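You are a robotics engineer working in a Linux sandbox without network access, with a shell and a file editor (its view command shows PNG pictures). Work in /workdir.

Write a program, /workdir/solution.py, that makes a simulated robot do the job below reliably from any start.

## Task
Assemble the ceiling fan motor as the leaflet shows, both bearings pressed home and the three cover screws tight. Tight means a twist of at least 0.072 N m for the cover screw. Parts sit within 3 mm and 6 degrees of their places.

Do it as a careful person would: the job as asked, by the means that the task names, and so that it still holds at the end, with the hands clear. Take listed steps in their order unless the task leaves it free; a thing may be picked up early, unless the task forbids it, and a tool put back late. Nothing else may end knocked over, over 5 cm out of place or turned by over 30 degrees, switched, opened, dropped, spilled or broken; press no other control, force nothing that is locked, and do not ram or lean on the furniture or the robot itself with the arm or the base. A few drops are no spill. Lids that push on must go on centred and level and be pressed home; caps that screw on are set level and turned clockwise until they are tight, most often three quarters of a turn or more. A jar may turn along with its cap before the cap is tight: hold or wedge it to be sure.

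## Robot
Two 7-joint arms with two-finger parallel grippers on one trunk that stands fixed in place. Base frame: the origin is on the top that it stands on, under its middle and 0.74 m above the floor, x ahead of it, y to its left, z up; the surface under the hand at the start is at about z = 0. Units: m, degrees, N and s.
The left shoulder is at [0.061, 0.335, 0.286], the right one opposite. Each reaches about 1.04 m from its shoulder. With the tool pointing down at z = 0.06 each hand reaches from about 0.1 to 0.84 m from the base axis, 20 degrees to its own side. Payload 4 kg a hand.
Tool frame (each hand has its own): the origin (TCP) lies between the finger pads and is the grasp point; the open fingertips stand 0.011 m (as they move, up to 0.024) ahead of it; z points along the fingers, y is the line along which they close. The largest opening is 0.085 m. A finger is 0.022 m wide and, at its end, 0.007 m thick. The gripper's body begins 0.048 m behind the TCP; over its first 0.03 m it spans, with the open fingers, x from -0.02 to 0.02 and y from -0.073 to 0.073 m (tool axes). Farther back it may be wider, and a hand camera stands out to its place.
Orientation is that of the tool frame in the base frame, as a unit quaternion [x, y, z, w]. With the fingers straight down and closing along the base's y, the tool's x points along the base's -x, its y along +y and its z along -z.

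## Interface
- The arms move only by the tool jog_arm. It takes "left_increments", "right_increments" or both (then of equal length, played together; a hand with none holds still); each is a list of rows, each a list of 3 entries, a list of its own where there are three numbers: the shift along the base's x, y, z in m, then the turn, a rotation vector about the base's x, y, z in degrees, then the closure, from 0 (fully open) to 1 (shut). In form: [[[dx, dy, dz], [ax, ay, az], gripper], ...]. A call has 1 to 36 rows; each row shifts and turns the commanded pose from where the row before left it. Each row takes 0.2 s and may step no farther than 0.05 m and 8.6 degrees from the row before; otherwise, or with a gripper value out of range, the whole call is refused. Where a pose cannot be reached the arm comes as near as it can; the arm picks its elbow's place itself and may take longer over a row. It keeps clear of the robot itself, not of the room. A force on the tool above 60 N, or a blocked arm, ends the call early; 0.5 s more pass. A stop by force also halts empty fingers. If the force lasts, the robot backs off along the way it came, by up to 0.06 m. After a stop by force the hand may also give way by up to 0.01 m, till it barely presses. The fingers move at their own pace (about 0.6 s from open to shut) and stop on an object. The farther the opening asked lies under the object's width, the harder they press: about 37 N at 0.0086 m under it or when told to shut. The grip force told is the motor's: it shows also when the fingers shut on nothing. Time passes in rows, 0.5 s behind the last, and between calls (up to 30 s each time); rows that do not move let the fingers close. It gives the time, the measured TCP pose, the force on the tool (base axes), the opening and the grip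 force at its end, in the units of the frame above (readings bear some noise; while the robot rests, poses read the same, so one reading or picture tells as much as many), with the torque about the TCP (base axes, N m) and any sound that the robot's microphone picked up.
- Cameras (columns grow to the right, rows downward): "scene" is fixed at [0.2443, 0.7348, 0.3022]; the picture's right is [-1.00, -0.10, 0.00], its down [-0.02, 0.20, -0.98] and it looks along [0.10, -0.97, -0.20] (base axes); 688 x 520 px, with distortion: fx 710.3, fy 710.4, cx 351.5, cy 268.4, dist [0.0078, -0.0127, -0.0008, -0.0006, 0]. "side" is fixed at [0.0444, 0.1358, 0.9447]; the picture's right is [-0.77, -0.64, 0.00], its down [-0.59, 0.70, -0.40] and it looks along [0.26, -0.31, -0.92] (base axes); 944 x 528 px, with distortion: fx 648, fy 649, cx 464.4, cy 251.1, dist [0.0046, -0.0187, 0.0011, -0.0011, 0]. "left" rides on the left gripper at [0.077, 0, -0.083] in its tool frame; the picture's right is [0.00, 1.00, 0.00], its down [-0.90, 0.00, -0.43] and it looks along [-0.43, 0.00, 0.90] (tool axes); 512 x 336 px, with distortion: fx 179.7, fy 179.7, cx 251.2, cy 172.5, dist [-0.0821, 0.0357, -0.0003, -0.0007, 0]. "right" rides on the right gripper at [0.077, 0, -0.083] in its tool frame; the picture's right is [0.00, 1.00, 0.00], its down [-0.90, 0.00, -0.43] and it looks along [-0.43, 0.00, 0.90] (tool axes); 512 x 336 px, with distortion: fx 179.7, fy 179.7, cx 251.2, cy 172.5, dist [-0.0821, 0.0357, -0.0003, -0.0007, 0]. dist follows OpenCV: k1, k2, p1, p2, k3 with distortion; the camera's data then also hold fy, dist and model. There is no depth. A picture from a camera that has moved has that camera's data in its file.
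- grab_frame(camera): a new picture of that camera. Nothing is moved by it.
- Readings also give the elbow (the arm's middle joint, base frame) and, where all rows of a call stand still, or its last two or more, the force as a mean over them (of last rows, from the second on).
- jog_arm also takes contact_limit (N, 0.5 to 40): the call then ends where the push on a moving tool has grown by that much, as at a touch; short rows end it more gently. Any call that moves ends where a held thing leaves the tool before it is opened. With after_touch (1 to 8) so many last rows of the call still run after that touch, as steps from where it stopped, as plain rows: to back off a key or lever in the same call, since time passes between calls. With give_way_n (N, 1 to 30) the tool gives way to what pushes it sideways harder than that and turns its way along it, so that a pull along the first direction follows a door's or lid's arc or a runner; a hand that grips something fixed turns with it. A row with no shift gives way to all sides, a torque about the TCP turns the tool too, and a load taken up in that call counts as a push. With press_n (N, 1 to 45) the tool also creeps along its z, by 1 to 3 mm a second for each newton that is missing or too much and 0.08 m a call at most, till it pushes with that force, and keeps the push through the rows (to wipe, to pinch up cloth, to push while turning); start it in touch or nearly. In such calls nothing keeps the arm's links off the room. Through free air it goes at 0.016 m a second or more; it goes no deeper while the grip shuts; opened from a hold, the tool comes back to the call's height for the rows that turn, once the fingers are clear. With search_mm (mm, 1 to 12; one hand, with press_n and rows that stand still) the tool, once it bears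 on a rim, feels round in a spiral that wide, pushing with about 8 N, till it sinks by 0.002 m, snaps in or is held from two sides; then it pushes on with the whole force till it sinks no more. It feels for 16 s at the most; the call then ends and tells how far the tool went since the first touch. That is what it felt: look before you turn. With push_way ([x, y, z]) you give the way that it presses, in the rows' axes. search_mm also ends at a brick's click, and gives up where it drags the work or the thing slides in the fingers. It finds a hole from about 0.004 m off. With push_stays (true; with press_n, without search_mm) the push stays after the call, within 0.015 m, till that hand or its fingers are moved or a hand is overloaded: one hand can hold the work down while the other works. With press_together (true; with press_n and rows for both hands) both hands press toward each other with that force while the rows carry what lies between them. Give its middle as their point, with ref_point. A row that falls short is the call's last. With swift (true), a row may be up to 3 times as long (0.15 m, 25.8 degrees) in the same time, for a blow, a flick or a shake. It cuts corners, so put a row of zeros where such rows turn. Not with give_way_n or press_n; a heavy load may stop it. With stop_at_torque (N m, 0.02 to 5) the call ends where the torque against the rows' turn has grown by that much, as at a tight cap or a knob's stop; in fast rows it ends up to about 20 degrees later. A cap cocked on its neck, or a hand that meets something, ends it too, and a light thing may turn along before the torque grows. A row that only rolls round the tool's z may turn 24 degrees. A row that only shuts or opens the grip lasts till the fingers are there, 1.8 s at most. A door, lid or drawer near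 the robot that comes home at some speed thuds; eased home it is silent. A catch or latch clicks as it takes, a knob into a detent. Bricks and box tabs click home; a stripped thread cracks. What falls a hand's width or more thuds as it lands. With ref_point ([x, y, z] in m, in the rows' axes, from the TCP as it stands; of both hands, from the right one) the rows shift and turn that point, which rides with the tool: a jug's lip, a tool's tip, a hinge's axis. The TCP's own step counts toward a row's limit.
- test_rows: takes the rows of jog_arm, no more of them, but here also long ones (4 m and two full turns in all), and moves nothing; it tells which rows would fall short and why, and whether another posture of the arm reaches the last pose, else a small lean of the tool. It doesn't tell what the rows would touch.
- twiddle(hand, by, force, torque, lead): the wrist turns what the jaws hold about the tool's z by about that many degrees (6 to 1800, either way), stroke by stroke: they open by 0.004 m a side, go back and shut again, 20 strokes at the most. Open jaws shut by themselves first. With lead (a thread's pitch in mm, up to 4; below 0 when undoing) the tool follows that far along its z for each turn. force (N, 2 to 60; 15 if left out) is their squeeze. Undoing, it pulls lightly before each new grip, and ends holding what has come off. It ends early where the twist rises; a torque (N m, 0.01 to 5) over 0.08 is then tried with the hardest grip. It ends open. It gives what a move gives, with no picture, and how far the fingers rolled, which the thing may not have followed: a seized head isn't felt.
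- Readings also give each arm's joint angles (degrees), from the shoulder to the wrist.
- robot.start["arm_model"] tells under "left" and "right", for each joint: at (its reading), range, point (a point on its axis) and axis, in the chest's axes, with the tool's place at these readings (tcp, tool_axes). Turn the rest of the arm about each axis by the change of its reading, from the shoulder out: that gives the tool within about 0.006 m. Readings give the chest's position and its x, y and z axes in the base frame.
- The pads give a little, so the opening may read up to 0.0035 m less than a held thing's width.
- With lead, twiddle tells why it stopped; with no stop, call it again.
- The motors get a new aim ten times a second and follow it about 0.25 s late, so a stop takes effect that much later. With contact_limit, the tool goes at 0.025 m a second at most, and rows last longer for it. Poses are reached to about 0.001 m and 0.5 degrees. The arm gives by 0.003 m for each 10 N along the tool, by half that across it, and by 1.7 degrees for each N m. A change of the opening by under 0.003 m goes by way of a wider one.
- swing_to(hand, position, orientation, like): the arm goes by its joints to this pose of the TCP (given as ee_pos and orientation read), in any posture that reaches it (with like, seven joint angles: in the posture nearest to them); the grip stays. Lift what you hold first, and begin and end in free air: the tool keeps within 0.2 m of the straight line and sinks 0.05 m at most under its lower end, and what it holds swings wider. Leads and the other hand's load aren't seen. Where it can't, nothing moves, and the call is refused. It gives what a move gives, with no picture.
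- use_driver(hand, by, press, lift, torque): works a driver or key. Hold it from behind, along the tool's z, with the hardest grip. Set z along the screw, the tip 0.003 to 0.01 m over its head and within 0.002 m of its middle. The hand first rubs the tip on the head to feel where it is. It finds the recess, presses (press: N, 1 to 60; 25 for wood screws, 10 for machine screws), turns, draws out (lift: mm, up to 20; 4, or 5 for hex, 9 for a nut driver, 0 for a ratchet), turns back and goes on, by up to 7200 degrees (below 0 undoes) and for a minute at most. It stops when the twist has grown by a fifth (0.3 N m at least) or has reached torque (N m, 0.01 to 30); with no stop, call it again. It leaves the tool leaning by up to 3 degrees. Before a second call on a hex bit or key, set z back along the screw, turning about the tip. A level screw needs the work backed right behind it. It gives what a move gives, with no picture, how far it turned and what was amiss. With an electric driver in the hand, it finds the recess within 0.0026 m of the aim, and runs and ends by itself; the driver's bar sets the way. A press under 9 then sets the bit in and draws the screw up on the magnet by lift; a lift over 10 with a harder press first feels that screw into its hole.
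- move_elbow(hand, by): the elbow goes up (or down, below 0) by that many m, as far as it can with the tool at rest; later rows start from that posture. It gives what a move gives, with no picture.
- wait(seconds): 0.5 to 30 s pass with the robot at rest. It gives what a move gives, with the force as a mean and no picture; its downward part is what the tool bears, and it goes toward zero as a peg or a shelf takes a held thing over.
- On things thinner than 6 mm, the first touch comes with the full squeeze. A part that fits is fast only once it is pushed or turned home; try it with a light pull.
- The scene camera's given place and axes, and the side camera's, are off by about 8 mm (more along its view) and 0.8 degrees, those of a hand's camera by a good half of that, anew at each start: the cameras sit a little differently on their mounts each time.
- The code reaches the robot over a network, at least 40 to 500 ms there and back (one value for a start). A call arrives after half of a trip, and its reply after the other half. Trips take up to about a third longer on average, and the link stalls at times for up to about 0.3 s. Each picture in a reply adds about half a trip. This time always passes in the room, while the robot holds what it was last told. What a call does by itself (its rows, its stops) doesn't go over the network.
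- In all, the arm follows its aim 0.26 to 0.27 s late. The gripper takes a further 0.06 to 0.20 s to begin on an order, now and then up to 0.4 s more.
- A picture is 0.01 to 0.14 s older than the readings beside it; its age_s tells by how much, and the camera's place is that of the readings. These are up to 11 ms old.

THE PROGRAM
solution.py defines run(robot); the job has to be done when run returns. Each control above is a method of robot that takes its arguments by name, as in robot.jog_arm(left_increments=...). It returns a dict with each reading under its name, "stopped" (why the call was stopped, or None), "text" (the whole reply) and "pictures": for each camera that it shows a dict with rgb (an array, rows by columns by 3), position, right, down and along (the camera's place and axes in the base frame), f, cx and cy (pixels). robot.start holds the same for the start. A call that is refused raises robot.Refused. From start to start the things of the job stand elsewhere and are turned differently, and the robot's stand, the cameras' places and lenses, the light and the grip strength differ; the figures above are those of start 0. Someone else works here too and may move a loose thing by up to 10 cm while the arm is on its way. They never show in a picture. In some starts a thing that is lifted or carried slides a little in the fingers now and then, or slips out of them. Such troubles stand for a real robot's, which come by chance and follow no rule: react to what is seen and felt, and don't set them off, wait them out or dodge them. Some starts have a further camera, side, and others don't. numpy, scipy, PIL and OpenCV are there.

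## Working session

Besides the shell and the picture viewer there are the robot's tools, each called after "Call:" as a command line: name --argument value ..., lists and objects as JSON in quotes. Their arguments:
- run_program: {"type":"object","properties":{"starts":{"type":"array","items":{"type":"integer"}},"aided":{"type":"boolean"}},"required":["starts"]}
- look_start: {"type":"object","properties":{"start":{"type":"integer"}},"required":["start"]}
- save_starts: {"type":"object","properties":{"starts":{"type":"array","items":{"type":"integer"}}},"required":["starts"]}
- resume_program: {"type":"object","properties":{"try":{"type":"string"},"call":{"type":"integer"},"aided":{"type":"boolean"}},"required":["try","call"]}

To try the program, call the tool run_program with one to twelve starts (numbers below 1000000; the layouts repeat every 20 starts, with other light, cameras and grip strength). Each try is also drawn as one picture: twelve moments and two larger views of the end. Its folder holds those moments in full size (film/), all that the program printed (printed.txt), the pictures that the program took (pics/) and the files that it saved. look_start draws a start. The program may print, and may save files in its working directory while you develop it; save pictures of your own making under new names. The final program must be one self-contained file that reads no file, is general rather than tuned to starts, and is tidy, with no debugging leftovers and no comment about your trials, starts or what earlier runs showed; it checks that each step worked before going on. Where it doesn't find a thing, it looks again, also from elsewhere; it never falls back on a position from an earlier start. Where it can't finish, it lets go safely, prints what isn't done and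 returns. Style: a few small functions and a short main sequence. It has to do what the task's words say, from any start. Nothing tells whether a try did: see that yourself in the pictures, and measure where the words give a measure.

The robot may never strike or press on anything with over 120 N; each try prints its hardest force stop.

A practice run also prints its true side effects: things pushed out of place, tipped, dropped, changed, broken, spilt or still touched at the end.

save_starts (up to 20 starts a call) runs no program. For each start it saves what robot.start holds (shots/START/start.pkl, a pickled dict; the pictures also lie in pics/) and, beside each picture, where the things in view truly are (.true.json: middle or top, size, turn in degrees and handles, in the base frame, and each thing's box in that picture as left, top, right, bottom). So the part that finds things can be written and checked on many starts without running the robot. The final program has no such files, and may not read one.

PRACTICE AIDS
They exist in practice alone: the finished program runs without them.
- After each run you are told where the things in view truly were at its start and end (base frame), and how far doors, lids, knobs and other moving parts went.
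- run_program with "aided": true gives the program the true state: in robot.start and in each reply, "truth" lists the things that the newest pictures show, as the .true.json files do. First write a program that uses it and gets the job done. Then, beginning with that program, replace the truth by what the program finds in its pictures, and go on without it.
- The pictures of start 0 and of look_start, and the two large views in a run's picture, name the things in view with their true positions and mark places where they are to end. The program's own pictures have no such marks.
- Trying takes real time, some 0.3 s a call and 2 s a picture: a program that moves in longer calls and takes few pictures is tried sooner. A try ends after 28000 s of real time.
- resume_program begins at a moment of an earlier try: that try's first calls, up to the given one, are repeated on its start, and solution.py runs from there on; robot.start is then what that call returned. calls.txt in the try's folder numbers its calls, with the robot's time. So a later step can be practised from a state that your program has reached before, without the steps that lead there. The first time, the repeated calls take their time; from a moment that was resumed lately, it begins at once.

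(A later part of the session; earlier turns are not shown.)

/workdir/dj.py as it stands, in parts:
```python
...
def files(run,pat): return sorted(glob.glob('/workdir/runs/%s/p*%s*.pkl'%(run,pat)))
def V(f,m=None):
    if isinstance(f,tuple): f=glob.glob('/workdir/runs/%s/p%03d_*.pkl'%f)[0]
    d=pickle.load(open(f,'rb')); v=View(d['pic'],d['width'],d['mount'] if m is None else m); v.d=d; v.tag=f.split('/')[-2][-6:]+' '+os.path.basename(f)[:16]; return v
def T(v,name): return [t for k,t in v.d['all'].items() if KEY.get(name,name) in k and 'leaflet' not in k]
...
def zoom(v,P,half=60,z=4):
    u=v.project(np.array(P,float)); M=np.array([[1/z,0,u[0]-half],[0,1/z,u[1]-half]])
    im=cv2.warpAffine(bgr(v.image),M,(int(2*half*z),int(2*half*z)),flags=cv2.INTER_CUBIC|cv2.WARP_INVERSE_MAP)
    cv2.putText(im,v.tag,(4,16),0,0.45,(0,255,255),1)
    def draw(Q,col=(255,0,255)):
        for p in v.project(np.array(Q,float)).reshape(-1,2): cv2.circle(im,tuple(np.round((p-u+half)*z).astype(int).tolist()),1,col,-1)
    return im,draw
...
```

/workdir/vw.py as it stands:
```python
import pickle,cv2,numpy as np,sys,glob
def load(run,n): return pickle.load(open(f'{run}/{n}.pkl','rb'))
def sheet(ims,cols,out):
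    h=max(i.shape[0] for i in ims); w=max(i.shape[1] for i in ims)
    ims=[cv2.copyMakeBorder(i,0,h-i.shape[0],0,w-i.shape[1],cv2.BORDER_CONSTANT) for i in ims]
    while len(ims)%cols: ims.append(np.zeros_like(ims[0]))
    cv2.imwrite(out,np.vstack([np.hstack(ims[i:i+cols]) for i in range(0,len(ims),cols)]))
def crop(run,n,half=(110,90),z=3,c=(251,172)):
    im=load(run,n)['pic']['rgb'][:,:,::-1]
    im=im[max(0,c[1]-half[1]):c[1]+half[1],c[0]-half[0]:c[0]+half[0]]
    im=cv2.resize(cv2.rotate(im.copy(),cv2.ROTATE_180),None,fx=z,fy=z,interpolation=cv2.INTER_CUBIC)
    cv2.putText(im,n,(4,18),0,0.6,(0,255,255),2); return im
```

```bash
cd /workdir; cat src/job.py src/screws.py src/dev.py src/main_dev.py; cat dj.py
```

```text
def grasps(part, pos, rot):
    """Poses of the hand (cost, pos, rot) that hold a part; a leaning finger touches it near its lower corner."""
    for heading in range(0, 360, 15):
        for lean in LEANS:
            hand = rot * facing(heading, lean)
            along = 0 if part.aside else -0.007 * np.clip(lean / 20, -1, 1)
            height = part.pinch + (0.011 - abs(along)) * abs(np.sin(np.radians(lean)))
            cost = abs(lean) / 12 + tilt_of(hand) / 2.5 + 10 * abs(hand.apply([0, 1, 0])[2])
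            for aside in {part.aside, -part.aside}:
                yield cost, pos + rot.apply(UP * height) - hand.apply([along, aside, fingertip(part.width)]), hand


def close_on(cell, part, goal, hand, axis=UP):
    """Comes down along axis to goal and grips."""
    if not cell.move(goal + 0.008 * axis, hand, step=0.005, contact_limit=5):
        cell.settle(goal + 0.008 * axis, hand)
        cell.move(goal, step=0.002, contact_limit=4)
    if np.linalg.norm(cell.pos - goal) > 0.0025:
        raise Trouble(f'the fingers met something beside the {part.name}')
    cell.fingers(0)
    if abs(cell.width - part.width) > 0.004:
        raise Trouble(f'the fingers missed the {part.name}')


def look_in_hand(cell, part):
    """Sees how the part really sits between the fingers, where it can swing about the line of their grip."""
    view = cell.look()
    x, y, z = cell.rot.as_matrix().T
    pivot, rot = cell.pos + z * 0.021, cell.rot * cell.held[1]
    swings = [LEVEL, tipped_to(UP - y * y[2]) * tipped_to(rot.apply(UP)).inv()][:1 + (part is STATOR)]
    fits = []
    for swing in swings:
        lever = swing.apply(cell.foot - pivot)
        play = [np.r_[way * size, 0, 0, 0] for way, size in ((x, 0.0015), (y, 0.0004), (z, 0.0007))]
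        play += [np.r_[np.cross(way, lever), way] * np.radians(size) for way, size in ((y, 0.7 if part.small else 2), (x, 0.5))]
        fits.append(fit_circles([view], part.circles, pivot + lever, swing * rot, play, (6, 4, 3, 2, 1.5)[part.small:]))
    pos, rot, quality = max(fits, key=lambda fit: fit[2])
    if quality < 0.25:
        raise Trouble(f'the {part.name} has slid in the fingers')
    cell.hold(part, pos, rot)
    return view


def pick(cell, part):
    pos, rot = find(cell, part)
    above = part.height - part.pinch + (0.02 if part is STATOR else 0.04)
    goal, hand = cell.choose(grasps(part, pos, rot), part.opening, above, without=part)
    cell.opening = part.opening
    cell.travel(goal + above * UP, hand)
    view = cell.look()
    seen, _, quality = fit_circles([view], part.circles, pos, rot, slack(0.0015))
    if quality < 0.25:
        raise Trouble(f'the {part.name} has moved')
    if part is UPPER:
        rot = turn('z', hole_angle([view], seen, LEVEL, 0.0045, REDDER))
    close_on(cell, part, goal + seen - pos - cell.bias, hand)
    cell.hold(part, seen, rot)
    if cell.rise(0.03):
        raise Trouble(f'the {part.name} did not come up')
    look_in_hand(cell, part)


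def carry(cell, part, target, turns=range(0, 360, 15), without='motor'):
    """Brings the held part upright over target; gives the turn about the vertical that it has there."""
    offset, turned = cell.held
    above = max(part.entry, 0.045) + 0.02 - target[2]
    hands = [turn('z', angle) * turned.inv() for angle in turns]
    goal, hand = cell.choose([(0, target - hand.apply(offset), hand) for hand in hands], None, above, without)
    cell.travel(goal + UP * above, hand)
    return hand * turned


def insert(cell, part, target, upright):
    """Lowers the held part into its seat, feeling for the way in where it catches."""
    cell.move(cell.pos, upright * cell.held[1].inv())
    cell.aim(at_height(target, part.entry + 0.005))
    for _ in range(3):
        cell.sink(cell.foot[2] - part.seat + 0.002)
        if abs(cell.width - part.width) > 0.004:
            raise Trouble(f'the {part.name} has left the fingers')
        if cell.foot[2] < part.inside:
            return
        cell.rest(3, press_n=10, search_mm=4, push_way=[0, 0, -1])
    raise Trouble(f'the {part.name} does not go in')


def put_in(cell, part, target, turns=range(0, 360, 15)):
    upright = carry(cell, part, at_height(target, part.seat), turns)
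    look_in_hand(cell, part)
    insert(cell, part, target, upright)
    cell.release(part.width + 0.012)
    cell.rise(max(part.entry + 0.035 - cell.pos[2], 0.04))


def set_down(cell, part):
    """Puts a part that is still in the hand back where it was taken."""
    cell.rise(max(part.entry + 0.02 - cell.foot[2], 0.01))
    carry(cell, part, at_height(cell.guesses[part], 0))
    cell.sink(cell.foot[2] + 0.01, step=0.003)
    cell.remember(part, cell.foot)


def retreat(cell, part):
    if cell.held and cell.width > part.width / 2:
        set_down(cell, part)
    cell.release(part.opening)
    cell.rise(0.05)


def place(cell, part, target, turns=range(0, 360, 15)):
    for _ in range(3):
        try:
            pick(cell, part)
            return put_in(cell, part, target, turns)
        except Trouble as trouble:
            cause = trouble
            retreat(cell, part)
    raise cause


def press(cell, top, opening, force, above=0.03):
    """Presses on a level top with the fingertips; gives how much higher it is than it should be."""
    goal = top + UP * fingertip(opening)
    goal, hand = cell.choose([(0, goal, facing(heading)) for heading in range(0, 360, 15)], opening, above, 'motor')
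    cell.opening = opening
    cell.travel(goal + UP * above, hand)
    cell.settle(goal + UP * above - cell.bias, hand)
    if not cell.sink(above - 0.006, step=0.005):
        cell.sink(0.011, 3, 0.001)
    cell.rest(6, press_n=force)
    excess = cell.pos[2] - goal[2]
    cell.rise(above)
    return excess


def press_home(cell, part, centre, opening, above=0.03, forces=(10, 20)):
    for force in forces:
        if abs(press(cell, at_height(centre, part.seat + part.height), opening, force, above)) < 0.0016:
            return
    raise Trouble(f'the {part.name} does not go home')


def view_motor(cell, circles, height=0.0, top=0.03):
    """Measures anew where the motor stands, for it has some play in its nest."""
    views = [cell.look_at(at_height(cell.centre, top), 0.11, swivel, 8) for swivel in (-75, 75)]
    pos, _, quality = fit_circles(views, circles, at_height(cell.centre, height), LEVEL, slack(0.002), (4, 3, 2, 1.5))
    if quality < 0.3:
        raise Trouble('the motor does not look as it should')
    cell.centre = at_height(pos, 0)
    return views


def view_shaft(cell):
    views = view_motor(cell, LOWER.circles[:1], top=0.075)
    cell.holes = hole_angle(views, cell.centre, LEVEL, LOWER.height, LIGHTER)
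    pos, rot, quality = fit_circles(views, STATOR.circles, at_height(cell.centre, STATOR.seat), LEVEL, slack(0.0005, 0, 0.5))
    if quality < 0.15:
        raise Trouble('the stator does not stand upright')
    cell.shaft = pos + rot.apply(UP) * STATOR.height


def fit_black_bearing(cell):
    place(cell, BLACK, cell.centre)
    press_home(cell, BLACK, cell.centre, 0.016, forces=(25, 40))


def fit_ring(cell):
    view_motor(cell, LOWER.circles)
    place(cell, RING, cell.centre)
    cell.obstacles['motor'][0][3] = RING.seat + RING.height
    for angle in (0, 120, 240):
        press_home(cell, RING, cell.centre + RING.aside * toward(cell.kit + 180 + angle), 0.0, 0.015)


def fit_stator_in(cell):
    view_motor(cell, LOWER.circles[:2])
    place(cell, STATOR, cell.centre)
    cell.obstacles['motor'].append([*cell.centre[:2], 0.01, SHAFT_TOP])
    press_home(cell, STATOR, cell.centre, 0.0, 0.015)


def fit_red_bearing(cell):
    view_shaft(cell)
    place(cell, RED, cell.shaft)
    press_home(cell, RED, cell.shaft, 0.021, 0.075, (25, 40))


def fit_upper_cover(cell):
    view_shaft(cell)
    place(cell, UPPER, cell.shaft, cell.holes + np.array([0, 120, 240]))
    cell.obstacles['motor'] += [[*cell.centre[:2], 0.067, 0.058], [*cell.centre[:2], 0.022, 0.078]]
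    press_home(cell, UPPER, cell.centre, 0.023, above=0.06)


def fit_seal(cell):
    view_motor(cell, UPPER.circles, UPPER.seat, 0.075)
    place(cell, SEAL, cell.centre)
    press_home(cell, SEAL, cell.centre, 0.021, above=0.05)


def view_holes(cell):
    """The three holes of the fitted upper cover, the one that faces away from the screw block first."""
    views = view_motor(cell, UPPER.circles, UPPER.seat, 0.075)
    angle = hole_angle(views, at_height(cell.centre, UPPER.seat), LEVEL, 0.0045, REDDER)
    return cell.kit + 180 + wrap(angle - cell.kit - 180, 120) + np.array([0, 120, 240])


def hole_at(cell, angle, z):
    return at_height(cell.centre, z) + HOLE_CIRCLE * toward(angle)


def find_screw(cell, heading):
    """The screw in the block that is farthest from the screwdriver."""
    cell.travel(cell.in_kit(0.145, 0.02, 0.21), facing(heading))
    view = cell.look()
    found = [pos for pos in sightings([view], SCREW, cell.in_kit(0.145, 0.02, 0.033), 0.045, 0.0005, 6)
             if abs((pos - cell.centre) @ toward(cell.kit) - 0.145) < 0.009]
    for pos in sorted(found, key=lambda pos: -pos @ toward(cell.kit + 90)):
        pos, _, quality = fit_circles([view], SCREW.circles, pos, LEVEL, slack(0.001), (2, 1.5, 1.5))
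        if quality > 0.5:
            return pos
    raise Trouble('no screw is to be seen in the block')


def take_screw(cell, side):
    """Pinches a screw's head, the hand leaning away from the screwdriver and its camera on the given side."""
    foot = find_screw(cell, cell.kit + 90 * side)
    hand = facing(cell.kit + 90 * side, -15 * side)
    goal, back = foot + UP * 0.014 - hand.apply([0.004 * side, 0, 0.0213]), -hand.apply(UP)
    cell.opening = SCREW.opening
    cell.move(goal + 0.13 * back, hand)
    cell.move(goal + 0.025 * back)
    cell.look()
    close_on(cell, SCREW, goal - cell.bias, hand, back)
    cell.hold(SCREW, foot, LEVEL)
    cell.held = cell.held[0] * [1, 0, 1], cell.held[1]
    if cell.move(cell.pos + UP * 0.014, step=0.004) or cell.move(cell.pos + 0.1 * back):
        raise Trouble('the screw did not come up')


def set_screw(cell, angle):
    upright = carry(cell, SCREW, hole_at(cell, angle, SCREW.seat), [angle - cell.kit - 90])
    view = cell.look()
    cell.centre = at_height(fit_circles([view], UPPER.circles, at_height(cell.centre, UPPER.seat), LEVEL, slack(0.0005))[0], 0)
    insert(cell, SCREW, hole_at(cell, angle, 0), upright)
    cell.release(0.018)
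    cell.rise(0.04)
    cell.look()


def take_driver(cell):
    guess = cell.guesses[DRIVER]
    views = [cell.look_at(at_height(guess, 0.12), 0.09, swivel, -10) for swivel in (-90, 0, 90)]
    foot, rot = fit_handle(views, at_height(guess, DRIVER.seat))
    axis = rot.apply(UP)
    cell.holder = foot + axis * 0.025
    goal = foot + axis * (DRIVER.pinch + fingertip(DRIVER.width))
    goal, hand = cell.choose([(0, goal, rot * facing(cell.kit + angle)) for angle in range(0, 360, 60)], DRIVER.opening, 0.07, DRIVER)
    cell.opening = DRIVER.opening
    cell.travel(goal + 0.07 * axis, hand)
    cell.look()
    close_on(cell, DRIVER, goal - cell.bias, hand, axis)
    cell.hold(DRIVER, foot, rot)
    cell.held = cell.held[0] * [1, 0, 1], cell.held[1]
    if cell.move(cell.pos + 0.055 * axis, step=0.006):
        raise Trouble('the screwdriver did not come up')
    cell.look()


def drive(cell, angle):
    head = hole_at(cell, angle, SCREW.seat + SCREW.height)
    carry(cell, DRIVER, head)
    cell.look()
    cell.aim(head + UP * 0.006)
    for _ in range(7):
        cell.reading = cell.robot.use_driver(hand=cell.side, by=3600, press=10, lift=4, torque=0.13)
        stopped = cell.reading['stopped']
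        if stopped:
            break
    if 'twist has grown' not in (stopped or ''):
        raise Trouble(f'a screw does not come tight: {stopped}')
    offset = cell.rot.inv().apply(at_height(head, cell.foot[2]) - cell.pos - cell.bias)
    cell.held = offset, cell.held[1]
    cell.rise(0.02)


def put_driver_back(cell):
    upright = carry(cell, DRIVER, at_height(cell.holder, DRIVER.seat), [0], 'block')
    cell.look()
    insert(cell, DRIVER, cell.holder, upright)
    cell.release(DRIVER.opening)
    cell.rise(0.07)
    cell.remember(DRIVER, cell.holder)


import pickle, time, sys, functools, traceback
TRUTH = {}; LOG = open('log.txt', 'w', buffering=1); COUNT = [0]; CELL = [None]
np.set_printoptions(precision=4, suppress=True, linewidth=200)
def log(*a):
    print('%6.1f' % (CELL[0].reading['t'] if CELL[0] else 0), *a, file=LOG)
def say(*a):
    print(*a); log('>>>', *a)
def callers(n=3):
    out = []; f = sys._getframe(2)
    while f and len(out) < n:
        if not f.f_code.co_name.startswith(('<', '_', 'spy')): out.append(f.f_code.co_name)
        f = f.f_back
    return out
def note(r):
    ts = r.get('truth') or []
    if any(t['name'] == 'cover screw' for t in ts):
        for k in [k for k in TRUTH if k.startswith('cover screw')]: del TRUTH[k]
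    for i, t in enumerate(ts): TRUTH[t['name'] + (str(i) if t['name'] == 'cover screw' else '')] = t
KEY = {'small black bearing': 'black bear', 'rotor ring': 'rotor', 'stator': 'wound', 'large red bearing': 'red bear', 'upper cover': 'upper', 'dust seal': 'seal', 'lower cover': 'lower', 'screw': 'cover screw', 'screwdriver': 'screwdr'}
def true(name):
    return [t for k, t in TRUTH.items() if KEY.get(name, name) in k and 'leaflet' not in k]
def versus(part, pos, rot):
    ts = true(part.name)
    if not ts: return ''
    mid = pos + rot.apply(UP) * part.height / 2
    t = min(ts, key=lambda t: np.linalg.norm(mid - t['centre']))
    return 'err %s tilt %.1f/%s' % (np.round(1000 * (mid - t['centre']), 1), tilt_of(rot), t['tilt'])
class Spy:
    def __init__(self, robot): self._r = robot; self.calls = 0
    def __getattr__(self, name):
        f = getattr(self._r, name)
        if name in ('start', 'Refused'): return f
        def spy(**k):
            r = f(**k); self.calls += 1; c = CELL[0]
            if name != 'test_rows': note(r)
            if name == 'grab_frame':
                COUNT[0] += 1; tag = 'p%03d_%s' % (COUNT[0], '_'.join(n for n in callers(5) if n not in ('look', 'look_at'))[:40])
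                pickle.dump({'pic': r['pictures'][k['camera']], 'pos': c.pos, 'quat': c.rot.as_quat(), 'width': c.width, 'all': dict(TRUTH), 'mount': c.mount.copy(), 'held': c.held, 'centre': c.centre, 'kit': c.kit}, open(tag + '.pkl', 'wb'))
                log('#%d' % self.calls, tag)
            elif name not in ('test_rows', 'wait') and (r.get('stopped') or r.get('heard') or set(k) & {'press_n', 'by'}):
                log('#%d' % self.calls, '/'.join(callers(4)[1:]), ' '.join('%s=%s' % (a[:6], b) for a, b in k.items() if 'incr' not in a and a not in ('push_way', 'hand')), r['right_ee_pos'], 'F', r['right_contact_force'], 'w', r['right_grip_width'], (r.get('stopped') or '').split(';')[0].replace('the force on the tool changed by as much as was asked', 'touch').replace(' (right hand)', '').replace('stopped in ', '')[:170],
                    {a: b for a, b in r.items() if not a.startswith(('left', 'right', 'chest', 'stopped')) and a not in ('t', 'text', 'pictures', 'truth')})
            return r
        return spy
def traced(owner, name, show):
    f = owner[name] if isinstance(owner, dict) else getattr(owner, name)
    def spy(*a, **k):
        try: r = f(*a, **k)
        except Trouble as e:
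            log(name, 'TROUBLE', e)
            if name in ('pick', 'put_in', 'find', 'take_screw', 'set_screw', 'drive'): print('!', name, e, end=' | ')
            raise
        log(name, show(r, *a, **k)); return r
    if isinstance(owner, dict): owner[name] = spy
    else: setattr(owner, name, spy)
G = globals()
traced(G, 'fit_circles', lambda r, v, c, p, *a, **k: '%s shift %s tilt %.1f q %.2f' % (callers(1), np.round(1000 * (r[0] - p), 1), tilt_of(r[1]), r[2]))
traced(G, 'find', lambda r, c, part: '%s %s %s' % (part.name, r[0], versus(part, *r)))
traced(G, 'look_in_hand', lambda r, c, part: '%s held %s %s w %.4f %s' % (part.name, np.round(1000 * c.held[0], 1), np.round((c.held[1] * tipped_to(c.held[1].apply(UP)).inv()).magnitude() * 0 + c.held[1].apply(UP), 3), c.width, versus(part, c.foot, c.rot * c.held[1])))
traced(G, 'pick', lambda r, c, part: '%s hand roll %d tilt %d' % (part.name, wrap(heading_of(c.rot) - c.azimuth(c.pos)), tilt_of(c.rot)))
traced(G, 'insert', lambda r, c, part, t, u: '%s foot-target %s z %.4f' % (part.name, np.round(1000 * (c.foot - t)[:2], 1), c.foot[2]))
traced(G, 'put_in', lambda r, c, part, *a: part.name)
traced(G, 'press', lambda r, *a, **k: 'excess %.4f' % r)
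traced(G, 'view_motor', lambda r, c, *a, **k: '%s %s' % (c.centre, versus(LOWER, c.centre, LEVEL)))
traced(G, 'view_shaft', lambda r, c: 'shaft off %s holes %.1f true %s' % (np.round(1000 * (c.shaft - at_height(c.centre, SHAFT_TOP)), 1), c.holes, [t['yaw'] for t in true('lower')]))
traced(G, 'hole_angle', lambda r, *a: '%.2f' % r)
traced(G, 'calibrate', lambda r, c: '%s mount %s %s' % (versus(LOWER, c.centre, LEVEL), np.round(1000 * c.mount[:3], 1), np.round(np.degrees(c.mount[3:]), 2)))
traced(Cell, 'aim', lambda r, c, p: 'miss %s' % np.round(1000 * (c.foot - p), 1))
_sink = Cell.sink
def sink(c, *a, **k):
    r = _sink(c, *a, **k)
    if c.held: log('   sunk: foot', c.foot, 'F', c.reading['right_contact_force'], 'T', c.reading['right_ft_torque'])
    return r
Cell.sink = sink
traced(G, 'find_screw', lambda r, c, h: '%s %s' % (r, versus(SCREW, r, LEVEL)))
traced(G, 'take_screw', lambda r, c, s: 'held %s w %.4f' % (np.round(1000 * c.held[0], 1), c.width))
traced(G, 'set_screw', lambda r, c, a: versus(SCREW, hole_at(c, a, SCREW.seat), LEVEL))
traced(G, 'fit_handle', lambda r, *a: '%s %s' % (r[0], versus(DRIVER, *r)))
traced(G, 'take_driver', lambda r, c: 'held %s w %.4f %s' % (np.round(1000 * c.held[0], 1), c.width, versus(DRIVER, c.foot, c.rot * c.held[1])))
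traced(G, 'drive', lambda r, c, a: 'held %s %s' % (np.round(1000 * c.held[0], 1), versus(SCREW, hole_at(c, a, 0.03), LEVEL)))
traced(G, 'view_holes', lambda r, c: '%s off %.2f' % (r, wrap(r[0] - c.holes, 120)))


def fit_screws(cell):
    angles = cell.angles = view_holes(cell)
    for angle, side in zip(angles, (-1, 1, 1)):
        take_screw(cell, side)
        set_screw(cell, angle)


def tighten(cell):
    view_motor(cell, UPPER.circles, UPPER.seat, 0.075)
    take_driver(cell)
    for angle in cell.angles:
        drive(cell, angle)
    put_driver_back(cell)


def run(robot):
    t0 = time.time()
    robot = Spy(robot)
    cell = CELL[0] = Cell(robot)
    try:
        survey(cell, Arm(robot, 'left'))
        for step in (fit_black_bearing, fit_ring, fit_stator_in, fit_red_bearing, fit_upper_cover, fit_screws, tighten, fit_seal):
            step(cell); log('=====', step.__name__, 'done; call', robot.calls, 'real', round(time.time() - t0))
        say('all done')
    except Trouble as e:
        say('FAILED', e)
    except Exception:
        say(traceback.format_exc()[-600:])
    say('t', cell.reading['t'], 'real', round(time.time() - t0))
import sys,glob,pickle,os,time
for f in ('motion','vision','parts'): exec(open('/workdir/src/%s.py'%f).read())
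from vw import sheet
np.set_printoptions(precision=4,suppress=True,linewidth=170)
KEY = {'small black bearing': 'black bear', 'rotor ring': 'rotor', 'stator': 'wound', 'large red bearing': 'red bear', 'upper cover': 'upper', 'dust seal': 'seal', 'lower cover': 'lower', 'screw': 'cover screw', 'screwdriver': 'screwdr'}
def files(run,pat): return sorted(glob.glob('/workdir/runs/%s/p*%s*.pkl'%(run,pat)))
def V(f,m=None):
    if isinstance(f,tuple): f=glob.glob('/workdir/runs/%s/p%03d_*.pkl'%f)[0]
    d=pickle.load(open(f,'rb')); v=View(d['pic'],d['width'],d['mount'] if m is None else m); v.d=d; v.tag=f.split('/')[-2][-6:]+' '+os.path.basename(f)[:16]; return v
def T(v,name): return [t for k,t in v.d['all'].items() if KEY.get(name,name) in k and 'leaflet' not in k]
def bgr(a): return np.clip(a,0,255).astype(np.uint8)[...,::-1].copy()
def full(v):
    im=bgr(v.image); cv2.putText(im,v.tag,(4,16),0,0.5,(0,255,255),1); return im
def zoom(v,P,half=60,z=4):
    u=v.project(np.array(P,float)); M=np.array([[1/z,0,u[0]-half],[0,1/z,u[1]-half]])
    im=cv2.warpAffine(bgr(v.image),M,(int(2*half*z),int(2*half*z)),flags=cv2.INTER_CUBIC|cv2.WARP_INVERSE_MAP)
    cv2.putText(im,v.tag,(4,16),0,0.45,(0,255,255),1)
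    def draw(Q,col=(255,0,255)):
        for p in v.project(np.array(Q,float)).reshape(-1,2): cv2.circle(im,tuple(np.round((p-u+half)*z).astype(int).tolist()),1,col,-1)
    return im,draw
def held(v):
    R=Rot.from_quat(v.d['quat']); return v.tool_pos+R.apply(v.d['held'][0]), R*v.d['held'][1]
if __name__=='__main__':
    sheet([full(V((a.split(':')[0],int(n)))) for a in sys.argv[2:] for n in a.split(':')[1].split(',')],int(sys.argv[1]),'/workdir/v/a.png')
```

```bash
cd /workdir; ls runs | tail -20; for s in runs/015_*; do echo $s; cat $s/printed.txt | head -5 | cut -c1-300; done; cat vw.py; nproc; free -g
```

```text
013_start32
013_start33
013_start37
013_start38
013_start39
014_start0
014_start22
014_start39
015_start0
015_start22
015_start23
015_start24
015_start26
015_start27
015_start30
015_start32
015_start34
015_start37
015_start38
015_start39
runs/015_start0
all done
t 1202.8 real 2346
runs/015_start22
! put_in the small black bearing has slid in the fingers | ! put_in the small black bearing has slid in the fingers | ! put_in the small black bearing has slid in the fingers | FAILED the small black bearing has slid in the fingers
t 185.6 real 315
runs/015_start23
! pick the stator has slid in the fingers | ! drive a screw does not come tight: the bit has found no recess | FAILED a screw does not come tight: the bit has found no recess
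t 698.8 real 1182
runs/015_start24
! drive a screw does not come tight: the bit has found no recess | FAILED a screw does not come tight: the bit has found no recess
t 707.2 real 1178
runs/015_start26
! put_in stopped in row 8 (right hand): the held thing left the tool; the commanded pose is now the measured one | ! drive a screw does not come tight: the bit has found no recess | FAILED a screw does not come tight: the bit has found no recess
t 891.6 real 1617
runs/015_start27
! set_screw no pose of the hand reaches it | FAILED no pose of the hand reaches it
t 527.2 real 749
runs/015_start30
! put_in stopped in row 9 (right hand): the held thing left the tool; the commanded pose is now the measured one | ! drive a screw does not come tight: the bit has found no recess | FAILED a screw does not come tight: the bit has found no recess
t 905.6 real 1484
runs/015_start32
! pick the fingers missed the small black bearing | ! drive a screw does not come tight: it turns freely and follows no thread | FAILED a screw does not come tight: it turns freely and follows no thread
t 746.7 real 1321
runs/015_start34
! pick the rotor ring has slid in the fingers | FAILED stopped in row 2 (right hand): the held thing left the tool; the commanded pose is now the measured one
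t 180.8 real 311
runs/015_start37
! drive a screw does not come tight: the bit has found no recess | FAILED a screw does not come tight: the bit has found no recess
t 1099.8 real 2127
runs/015_start38
! drive a screw does not come tight: the bit has slid off the head | FAILED a screw does not come tight: the bit has slid off the head
t 1119.0 real 2076
runs/015_start39
! put_in the small black bearing has slid in the fingers | FAILED the screwdriver does not show clearly
t 751.7 real 1375
import pickle,cv2,numpy as np,sys,glob
def load(run,n): return pickle.load(open(f'{run}/{n}.pkl','rb'))
def sheet(ims,cols,out):
    h=max(i.shape[0] for i in ims); w=max(i.shape[1] for i in ims)
    ims=[cv2.copyMakeBorder(i,0,h-i.shape[0],0,w-i.shape[1],cv2.BORDER_CONSTANT) for i in ims]
    while len(ims)%cols: ims.append(np.zeros_like(ims[0]))
    cv2.imwrite(out,np.vstack([np.hstack(ims[i:i+cols]) for i in range(0,len(ims),cols)]))
def crop(run,n,half=(110,90),z=3,c=(251,172)):
    im=load(run,n)['pic']['rgb'][:,:,::-1]
    im=im[max(0,c[1]-half[1]):c[1]+half[1],c[0]-half[0]:c[0]+half[0]]
    im=cv2.resize(cv2.rotate(im.copy(),cv2.ROTATE_180),None,fx=z,fy=z,interpolation=cv2.INTER_CUBIC)
    cv2.putText(im,n,(4,18),0,0.6,(0,255,255),2); return im
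2
               total        used        free      shared  buff/cache   available
Mem:               3           0           3           0           0           3
Swap:              0           0           0
```

```bash
cd /workdir; cat runs/015_start0/log.txt | cut -c1-230 | awk '/fit_upper_cover done/{f=1} f' | head -150
```

```text
 453.2 ===== fit_upper_cover done; call 326 real 717
 457.2 #330 p045_view_motor_view_holes_fit_screws
 463.2 #334 p046_view_motor_view_holes_fit_screws
 463.2 fit_circles ['view_motor'] shift [-0.2  0.8  0. ] tilt 0.0 q 0.68
 463.2 view_motor [ 0.3587 -0.0781  0.    ] err [-0.3  0.9  0. ] tilt 0.0/0
 463.2 hole_angle 59.63
 463.2 view_holes [179.6333 299.6333 419.6333] off -0.13
 470.8 #337 p047_find_screw_take_screw_fit_screws_run
 470.8 fit_circles ['find_screw'] shift [0. 0. 0.] tilt 0.0 q 0.00
 470.8 fit_circles ['find_screw'] shift [-0.2 -1.1  0. ] tilt 0.0 q 0.87
 470.8 find_screw [ 0.5047 -0.0343  0.033 ] err [-0.3  0.7  0. ] tilt 0.0/0
 475.0 #341 p048_take_screw_fit_screws_run
 485.6 take_screw held [-7.7  0.  35.9] w 0.0089
 489.8 #354 p049_set_screw_fit_screws_run
 489.8 fit_circles ['set_screw'] shift [ 0.8 -0.3  0. ] tilt 0.0 q 0.80
 495.5 aim miss [ 0.  -0.8 -0.4]
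 495.5 #361 move/sink/sink contac=4 [0.2831, -0.079, 0.0727] F [-0.8, 0.0, 0.5] w 0.0089 row 9: touch {}
 498.0    sunk: foot [ 0.2848 -0.0786  0.036 ] F [-0.8, 0.0, 0.5] T [0.0, -0.01, -0.01]
 498.0 insert screw foot-target [-0.3 -0.7] z 0.0360
 502.3 #365 p050_set_screw_fit_screws_run
 502.3 set_screw err [0.1 1.1 0. ] tilt 0.0/0
 507.4 #368 p051_find_screw_take_screw_fit_screws_run
 507.4 fit_circles ['find_screw'] shift [0.  0.4 0. ] tilt 0.0 q 0.94
 507.4 find_screw [ 0.5047 -0.0651  0.033 ] err [-0.3 -0.1  0. ] tilt 0.0/0
 511.1 #372 p052_take_screw_fit_screws_run
 522.7 take_screw held [ 7.3  0.  34. ] w 0.0093
 528.7 #386 p053_set_screw_fit_screws_run
 528.7 fit_circles ['set_screw'] shift [-0.6  0.5  0. ] tilt 0.0 q 0.19
 534.7 aim miss [-0.2  0.   0.7]
 534.7 #393 move/sink/sink contac=4 [0.3977, -0.1445, 0.0728] F [-0.5, -0.5, 1.1] w 0.0093 row 8: touch {}
 536.9    sunk: foot [ 0.3964 -0.1427  0.0381] F [-0.5, -0.5, 1.1] T [0.02, 0.02, 0.02]
 536.9 insert screw foot-target [0.5 0. ] z 0.0381
 541.0 #397 p054_set_screw_fit_screws_run
 541.0 set_screw err [-0.1  1.3  0. ] tilt 0.0/0
 547.3 #400 p055_find_screw_take_screw_fit_screws_run
 547.3 fit_circles ['find_screw'] shift [-0.3  0.1  0. ] tilt 0.0 q 0.99
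 547.3 find_screw [ 0.5044 -0.0944  0.033 ] err [-0.6  0.6  0. ] tilt 0.0/0
 551.0 #404 p056_take_screw_fit_screws_run
 562.6 take_screw held [ 7.1  0.  35.1] w 0.0090
 565.4 #418 p057_set_screw_fit_screws_run
 565.4 fit_circles ['set_screw'] shift [-0.4 -0.5  0. ] tilt 0.0 q 0.21
 571.4 aim miss [ 0.7 -0.2 -0.2]
 571.4 #425 move/sink/sink contac=4 [0.3977, -0.0131, 0.0727] F [0.5, -0.3, 0.8] w 0.009 row 8: touch {}
 573.5    sunk: foot [ 0.3965 -0.0144  0.0368] F [0.5, -0.3, 0.8] T [0.03, 0.0, 0.03]
 573.5 insert screw foot-target [ 0.3 -0.2] z 0.0368
 577.6 #429 p058_set_screw_fit_screws_run
 577.6 set_screw err [-0.7  0.9  0. ] tilt 0.0/0
 577.6 ===== fit_screws done; call 429 real 903
 582.5 #433 p059_view_motor_tighten_run
 588.8 #437 p060_view_motor_tighten_run
 588.8 fit_circles ['view_motor'] shift [0.1 0.1 0. ] tilt 0.0 q 0.67
 588.8 view_motor [ 0.3587 -0.0783  0.    ] err [-0.3  0.7  0. ] tilt 0.0/0
 596.0 #441 p061_take_driver_tighten_run
 600.7 #445 p062_take_driver_tighten_run
 605.1 #449 p063_take_driver_tighten_run
 605.1 fit_handle [ 0.5007 -0.1178  0.004 ] err [-3.2  5.4 -0.7] tilt 3.6/2
 610.3 #453 p064_take_driver_tighten_run
 624.8 #464 p065_take_driver_tighten_run
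 624.8 take_driver held [  0.4  -0.  131. ] w 0.0260 err [-3.7 -0.7 -0.6] tilt 4.6/3
 629.2 #468 p066_drive_tighten_run
 630.4 aim miss [0.1 0.1 0.6]
 630.4 #470 tighten/run by=3600 press=10 lift=4 torque=0.13 [0.2832, -0.0778, 0.1822] F [0.0, 0.1, -0.2] w 0.026  {'turned': 607.0}
 686.8 #471 tighten/run by=3600 press=10 lift=4 torque=0.13 [0.2831, -0.0787, 0.1799] F [-0.6, -0.2, -1.4] w 0.026  {'turned': 1090.0}
 743.9 #472 tighten/run by=3600 press=10 lift=4 torque=0.13 [0.2839, -0.0773, 0.1729] F [-0.4, -0.3, -0.4] w 0.026 the twist has grown {'turned': 482.0}
 773.7 drive held [  1.    0.2 131. ] err [-0.8  0.2  0. ] tilt 0.0/0
 777.8 #477 p067_drive_tighten_run
 781.5 aim miss [-0.1 -0.1  0.2]
 781.5 #482 tighten/run by=3600 press=10 lift=4 torque=0.13 [0.394, -0.1421, 0.182] F [-0.4, -0.3, -0.2] w 0.026  {'turned': 483.0}
 845.5 #483 tighten/run by=3600 press=10 lift=4 torque=0.13 [0.395, -0.1405, 0.1811] F [-0.5, -0.5, -0.4] w 0.026  {'turned': 818.0}
 896.1 #484 tighten/run by=3600 press=10 lift=4 torque=0.13 [0.3954, -0.1417, 0.1737] F [-0.1, 0.6, 0.8] w 0.026 the twist has grown {'turned': 730.0}
 943.3 drive held [ -0.5  -0.3 131. ] err [-0.5 -0.1  0. ] tilt 0.0/0
 948.4 #489 p068_drive_tighten_run
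 953.0 aim miss [-0.5 -0.3 -0.2]
 953.0 #495 tighten/run by=3600 press=10 lift=4 torque=0.13 [0.3942, -0.0136, 0.1821] F [0.6, 0.0, -0.4] w 0.026  {'turned': 666.0}
1010.6 #496 tighten/run by=3600 press=10 lift=4 torque=0.13 [0.3957, -0.0146, 0.1807] F [-0.2, 0.0, -1.3] w 0.026  {'turned': 817.0}
1058.6 #497 tighten/run by=3600 press=10 lift=4 torque=0.13 [0.3963, -0.0138, 0.1739] F [0.4, 0.5, 0.4] w 0.026 the twist has grown {'turned': 730.0}
1104.2 drive held [ -6.2  -0.2 130.7] err [-0.6  1.   0. ] tilt 0.0/0
1107.5 #502 p069_put_driver_back_tighten_run
1113.2 aim miss [ 0.5  0.6 -0.1]
1113.2 #509 move/sink/sink contac=4 [0.5086, -0.1176, 0.1709] F [-0.3, -0.2, 0.7] w 0.026 row 7: touch {}
1115.2    sunk: foot [ 0.5007 -0.1186  0.0404] F [-0.3, -0.2, 0.7] T [-0.01, 0.02, 0.01]
1115.2 #510 rest/insert/put_driver_back press_=10 search=4 [0.503, -0.119, 0.1264] F [-0.5, -0.2, 1.2] w 0.026 row 3: it sank and bears again, or is held from two sides {'the right tool went since the first touch': [-0.0058, -0.00
1132.7    sunk: foot [ 0.4864 -0.1205  0.0031] F [0.0, -0.3, -0.9] T [0.02, -0.03, 0.0]
1132.7 insert screwdriver foot-target [-14.6  -1.2] z 0.0031
1136.3 ===== tighten done; call 513 real 2218
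1139.5 #517 p070_view_motor_fit_seal_run
1145.7 #521 p071_view_motor_fit_seal_run
1145.7 fit_circles ['view_motor'] shift [0.2 0.4 0. ] tilt 0.0 q 0.67
1145.7 view_motor [ 0.3589 -0.0779  0.    ] err [-0.1  1.1  0. ] tilt 0.0/0
1149.8 #525 p072_inspect_find_pick
1149.8 fit_circles ['measure'] shift [-0.4 -0.1  0. ] tilt 0.0 q 0.99
1149.8 find dust seal [ 0.231  -0.1322  0.    ] err [-0.   0.8  0. ] tilt 0.0/0
1152.8 #529 p073_pick_place_fit_seal_run
1152.8 fit_circles ['pick'] shift [ 0.4 -0.2  0. ] tilt 0.0 q 0.98
1165.0 #540 p074_look_in_hand_pick_place_fit_seal
1165.0 fit_circles ['look_in_hand'] shift [-0.2  0.3  0.6] tilt 0.8 q 0.50
1165.0 look_in_hand dust seal held [-0.3  0.2 23.9] [ 0.015 -0.008 -1.   ] w 0.0315 err [ 0.6  1.1 -0.3] tilt 0.8/0
1165.0 pick dust seal hand roll -18 tilt 0
1168.7 #544 p075_look_in_hand_put_in_place_fit_seal
1168.7 fit_circles ['look_in_hand'] shift [-0.3  0.  -0.3] tilt 0.7 q 0.56
1168.7 look_in_hand dust seal held [-0.5 -0.  24.2] [ 0.018 -0.012 -1.   ] w 0.0315 err [-0.1  1.1  0. ] tilt 0.7/1
1174.5 aim miss [ 0.7 -0.4  1. ]
1174.5 #551 move/sink/sink contac=4 [0.3604, -0.078, 0.146] F [0.2, -0.3, 0.3] w 0.0315 row 8: touch {}
1176.7    sunk: foot [ 0.3596 -0.0776  0.1219] F [0.2, -0.3, 0.3] T [-0.02, 0.04, 0.0]
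1176.7 #552 rest/insert/put_in press_=10 search=4 [0.3583, -0.0808, 0.1025] F [0.0, 1.2, 0.8] w 0.0315 row 3: it sank and bears again, or is held from two sides {'the right tool went since the first touch': [-0.0023, -0.003, 0.000
1187.6 #553 move/sink/sink contac=4 [0.3583, -0.0809, 0.1025] F [0.4, -0.1, 0.3] w 0.0315 row 2: touch {}
1188.9    sunk: foot [ 0.358  -0.0803  0.0784] F [0.4, -0.1, 0.3] T [-0.01, 0.02, 0.01]
1188.9 insert dust seal foot-target [-0.9 -2.3] z 0.0784
1192.1 put_in dust seal
1196.8 #560 move/sink/sink contac=3 [0.3589, -0.0784, 0.1122] F [-0.2, -0.9, 1.1] w 0.0214 row 9: touch {}
1199.1 #561 rest/press/press_home press_=10 [0.3588, -0.0783, 0.1121] F [-1.1, -2.1, 12.5] w 0.0215  {}
1202.8 press excess 0.0001
1202.8 ===== fit_seal done; call 562 real 2346
1202.8 >>> all done
1202.8 >>> t 1202.8 real 2346
```

```bash
cd /workdir; cat > t15.py <<'EOF'
from dj import *
ims=[]
for s in (0,23,26,39):
    fs=files('015_start%d'%s,'take_driver')
    for f in fs[:5]:
        v=V(f); t=T(v,'screwdriver')[0]
        im,draw=zoom(v,np.array(t['centre'])+[0,0,0.02],half=80,z=2); ims.append(im)
    while len(ims)%5: ims.append(np.zeros_like(ims[0]))
    print(s,t)
sheet(ims,5,'v/a.png')
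EOF
python t15.py
```

```text
0 {'name': 'yellow screwdriver', 'centre': [0.506, -0.126, 0.137], 'size': [0.026, 0.026, 0.157], 'yaw': -90.0, 'tilt': 3, 'foot_top_z': [0.058, 0.217]}
23 {'name': 'yellow screwdriver', 'centre': [0.658, -0.229, 0.118], 'size': [0.026, 0.026, 0.157], 'yaw': -55.0, 'tilt': 4, 'foot_top_z': [0.039, 0.198]}
26 {'name': 'yellow screwdriver', 'centre': [0.659, -0.231, 0.126], 'size': [0.026, 0.026, 0.157], 'yaw': -50.0, 'tilt': 3, 'foot_top_z': [0.047, 0.205]}
39 {'name': 'yellow screwdriver', 'centre': [0.505, -0.128, 0.083], 'size': [0.026, 0.026, 0.157], 'yaw': -90.0, 'tilt': 2, 'foot_top_z': [0.004, 0.161]}
```

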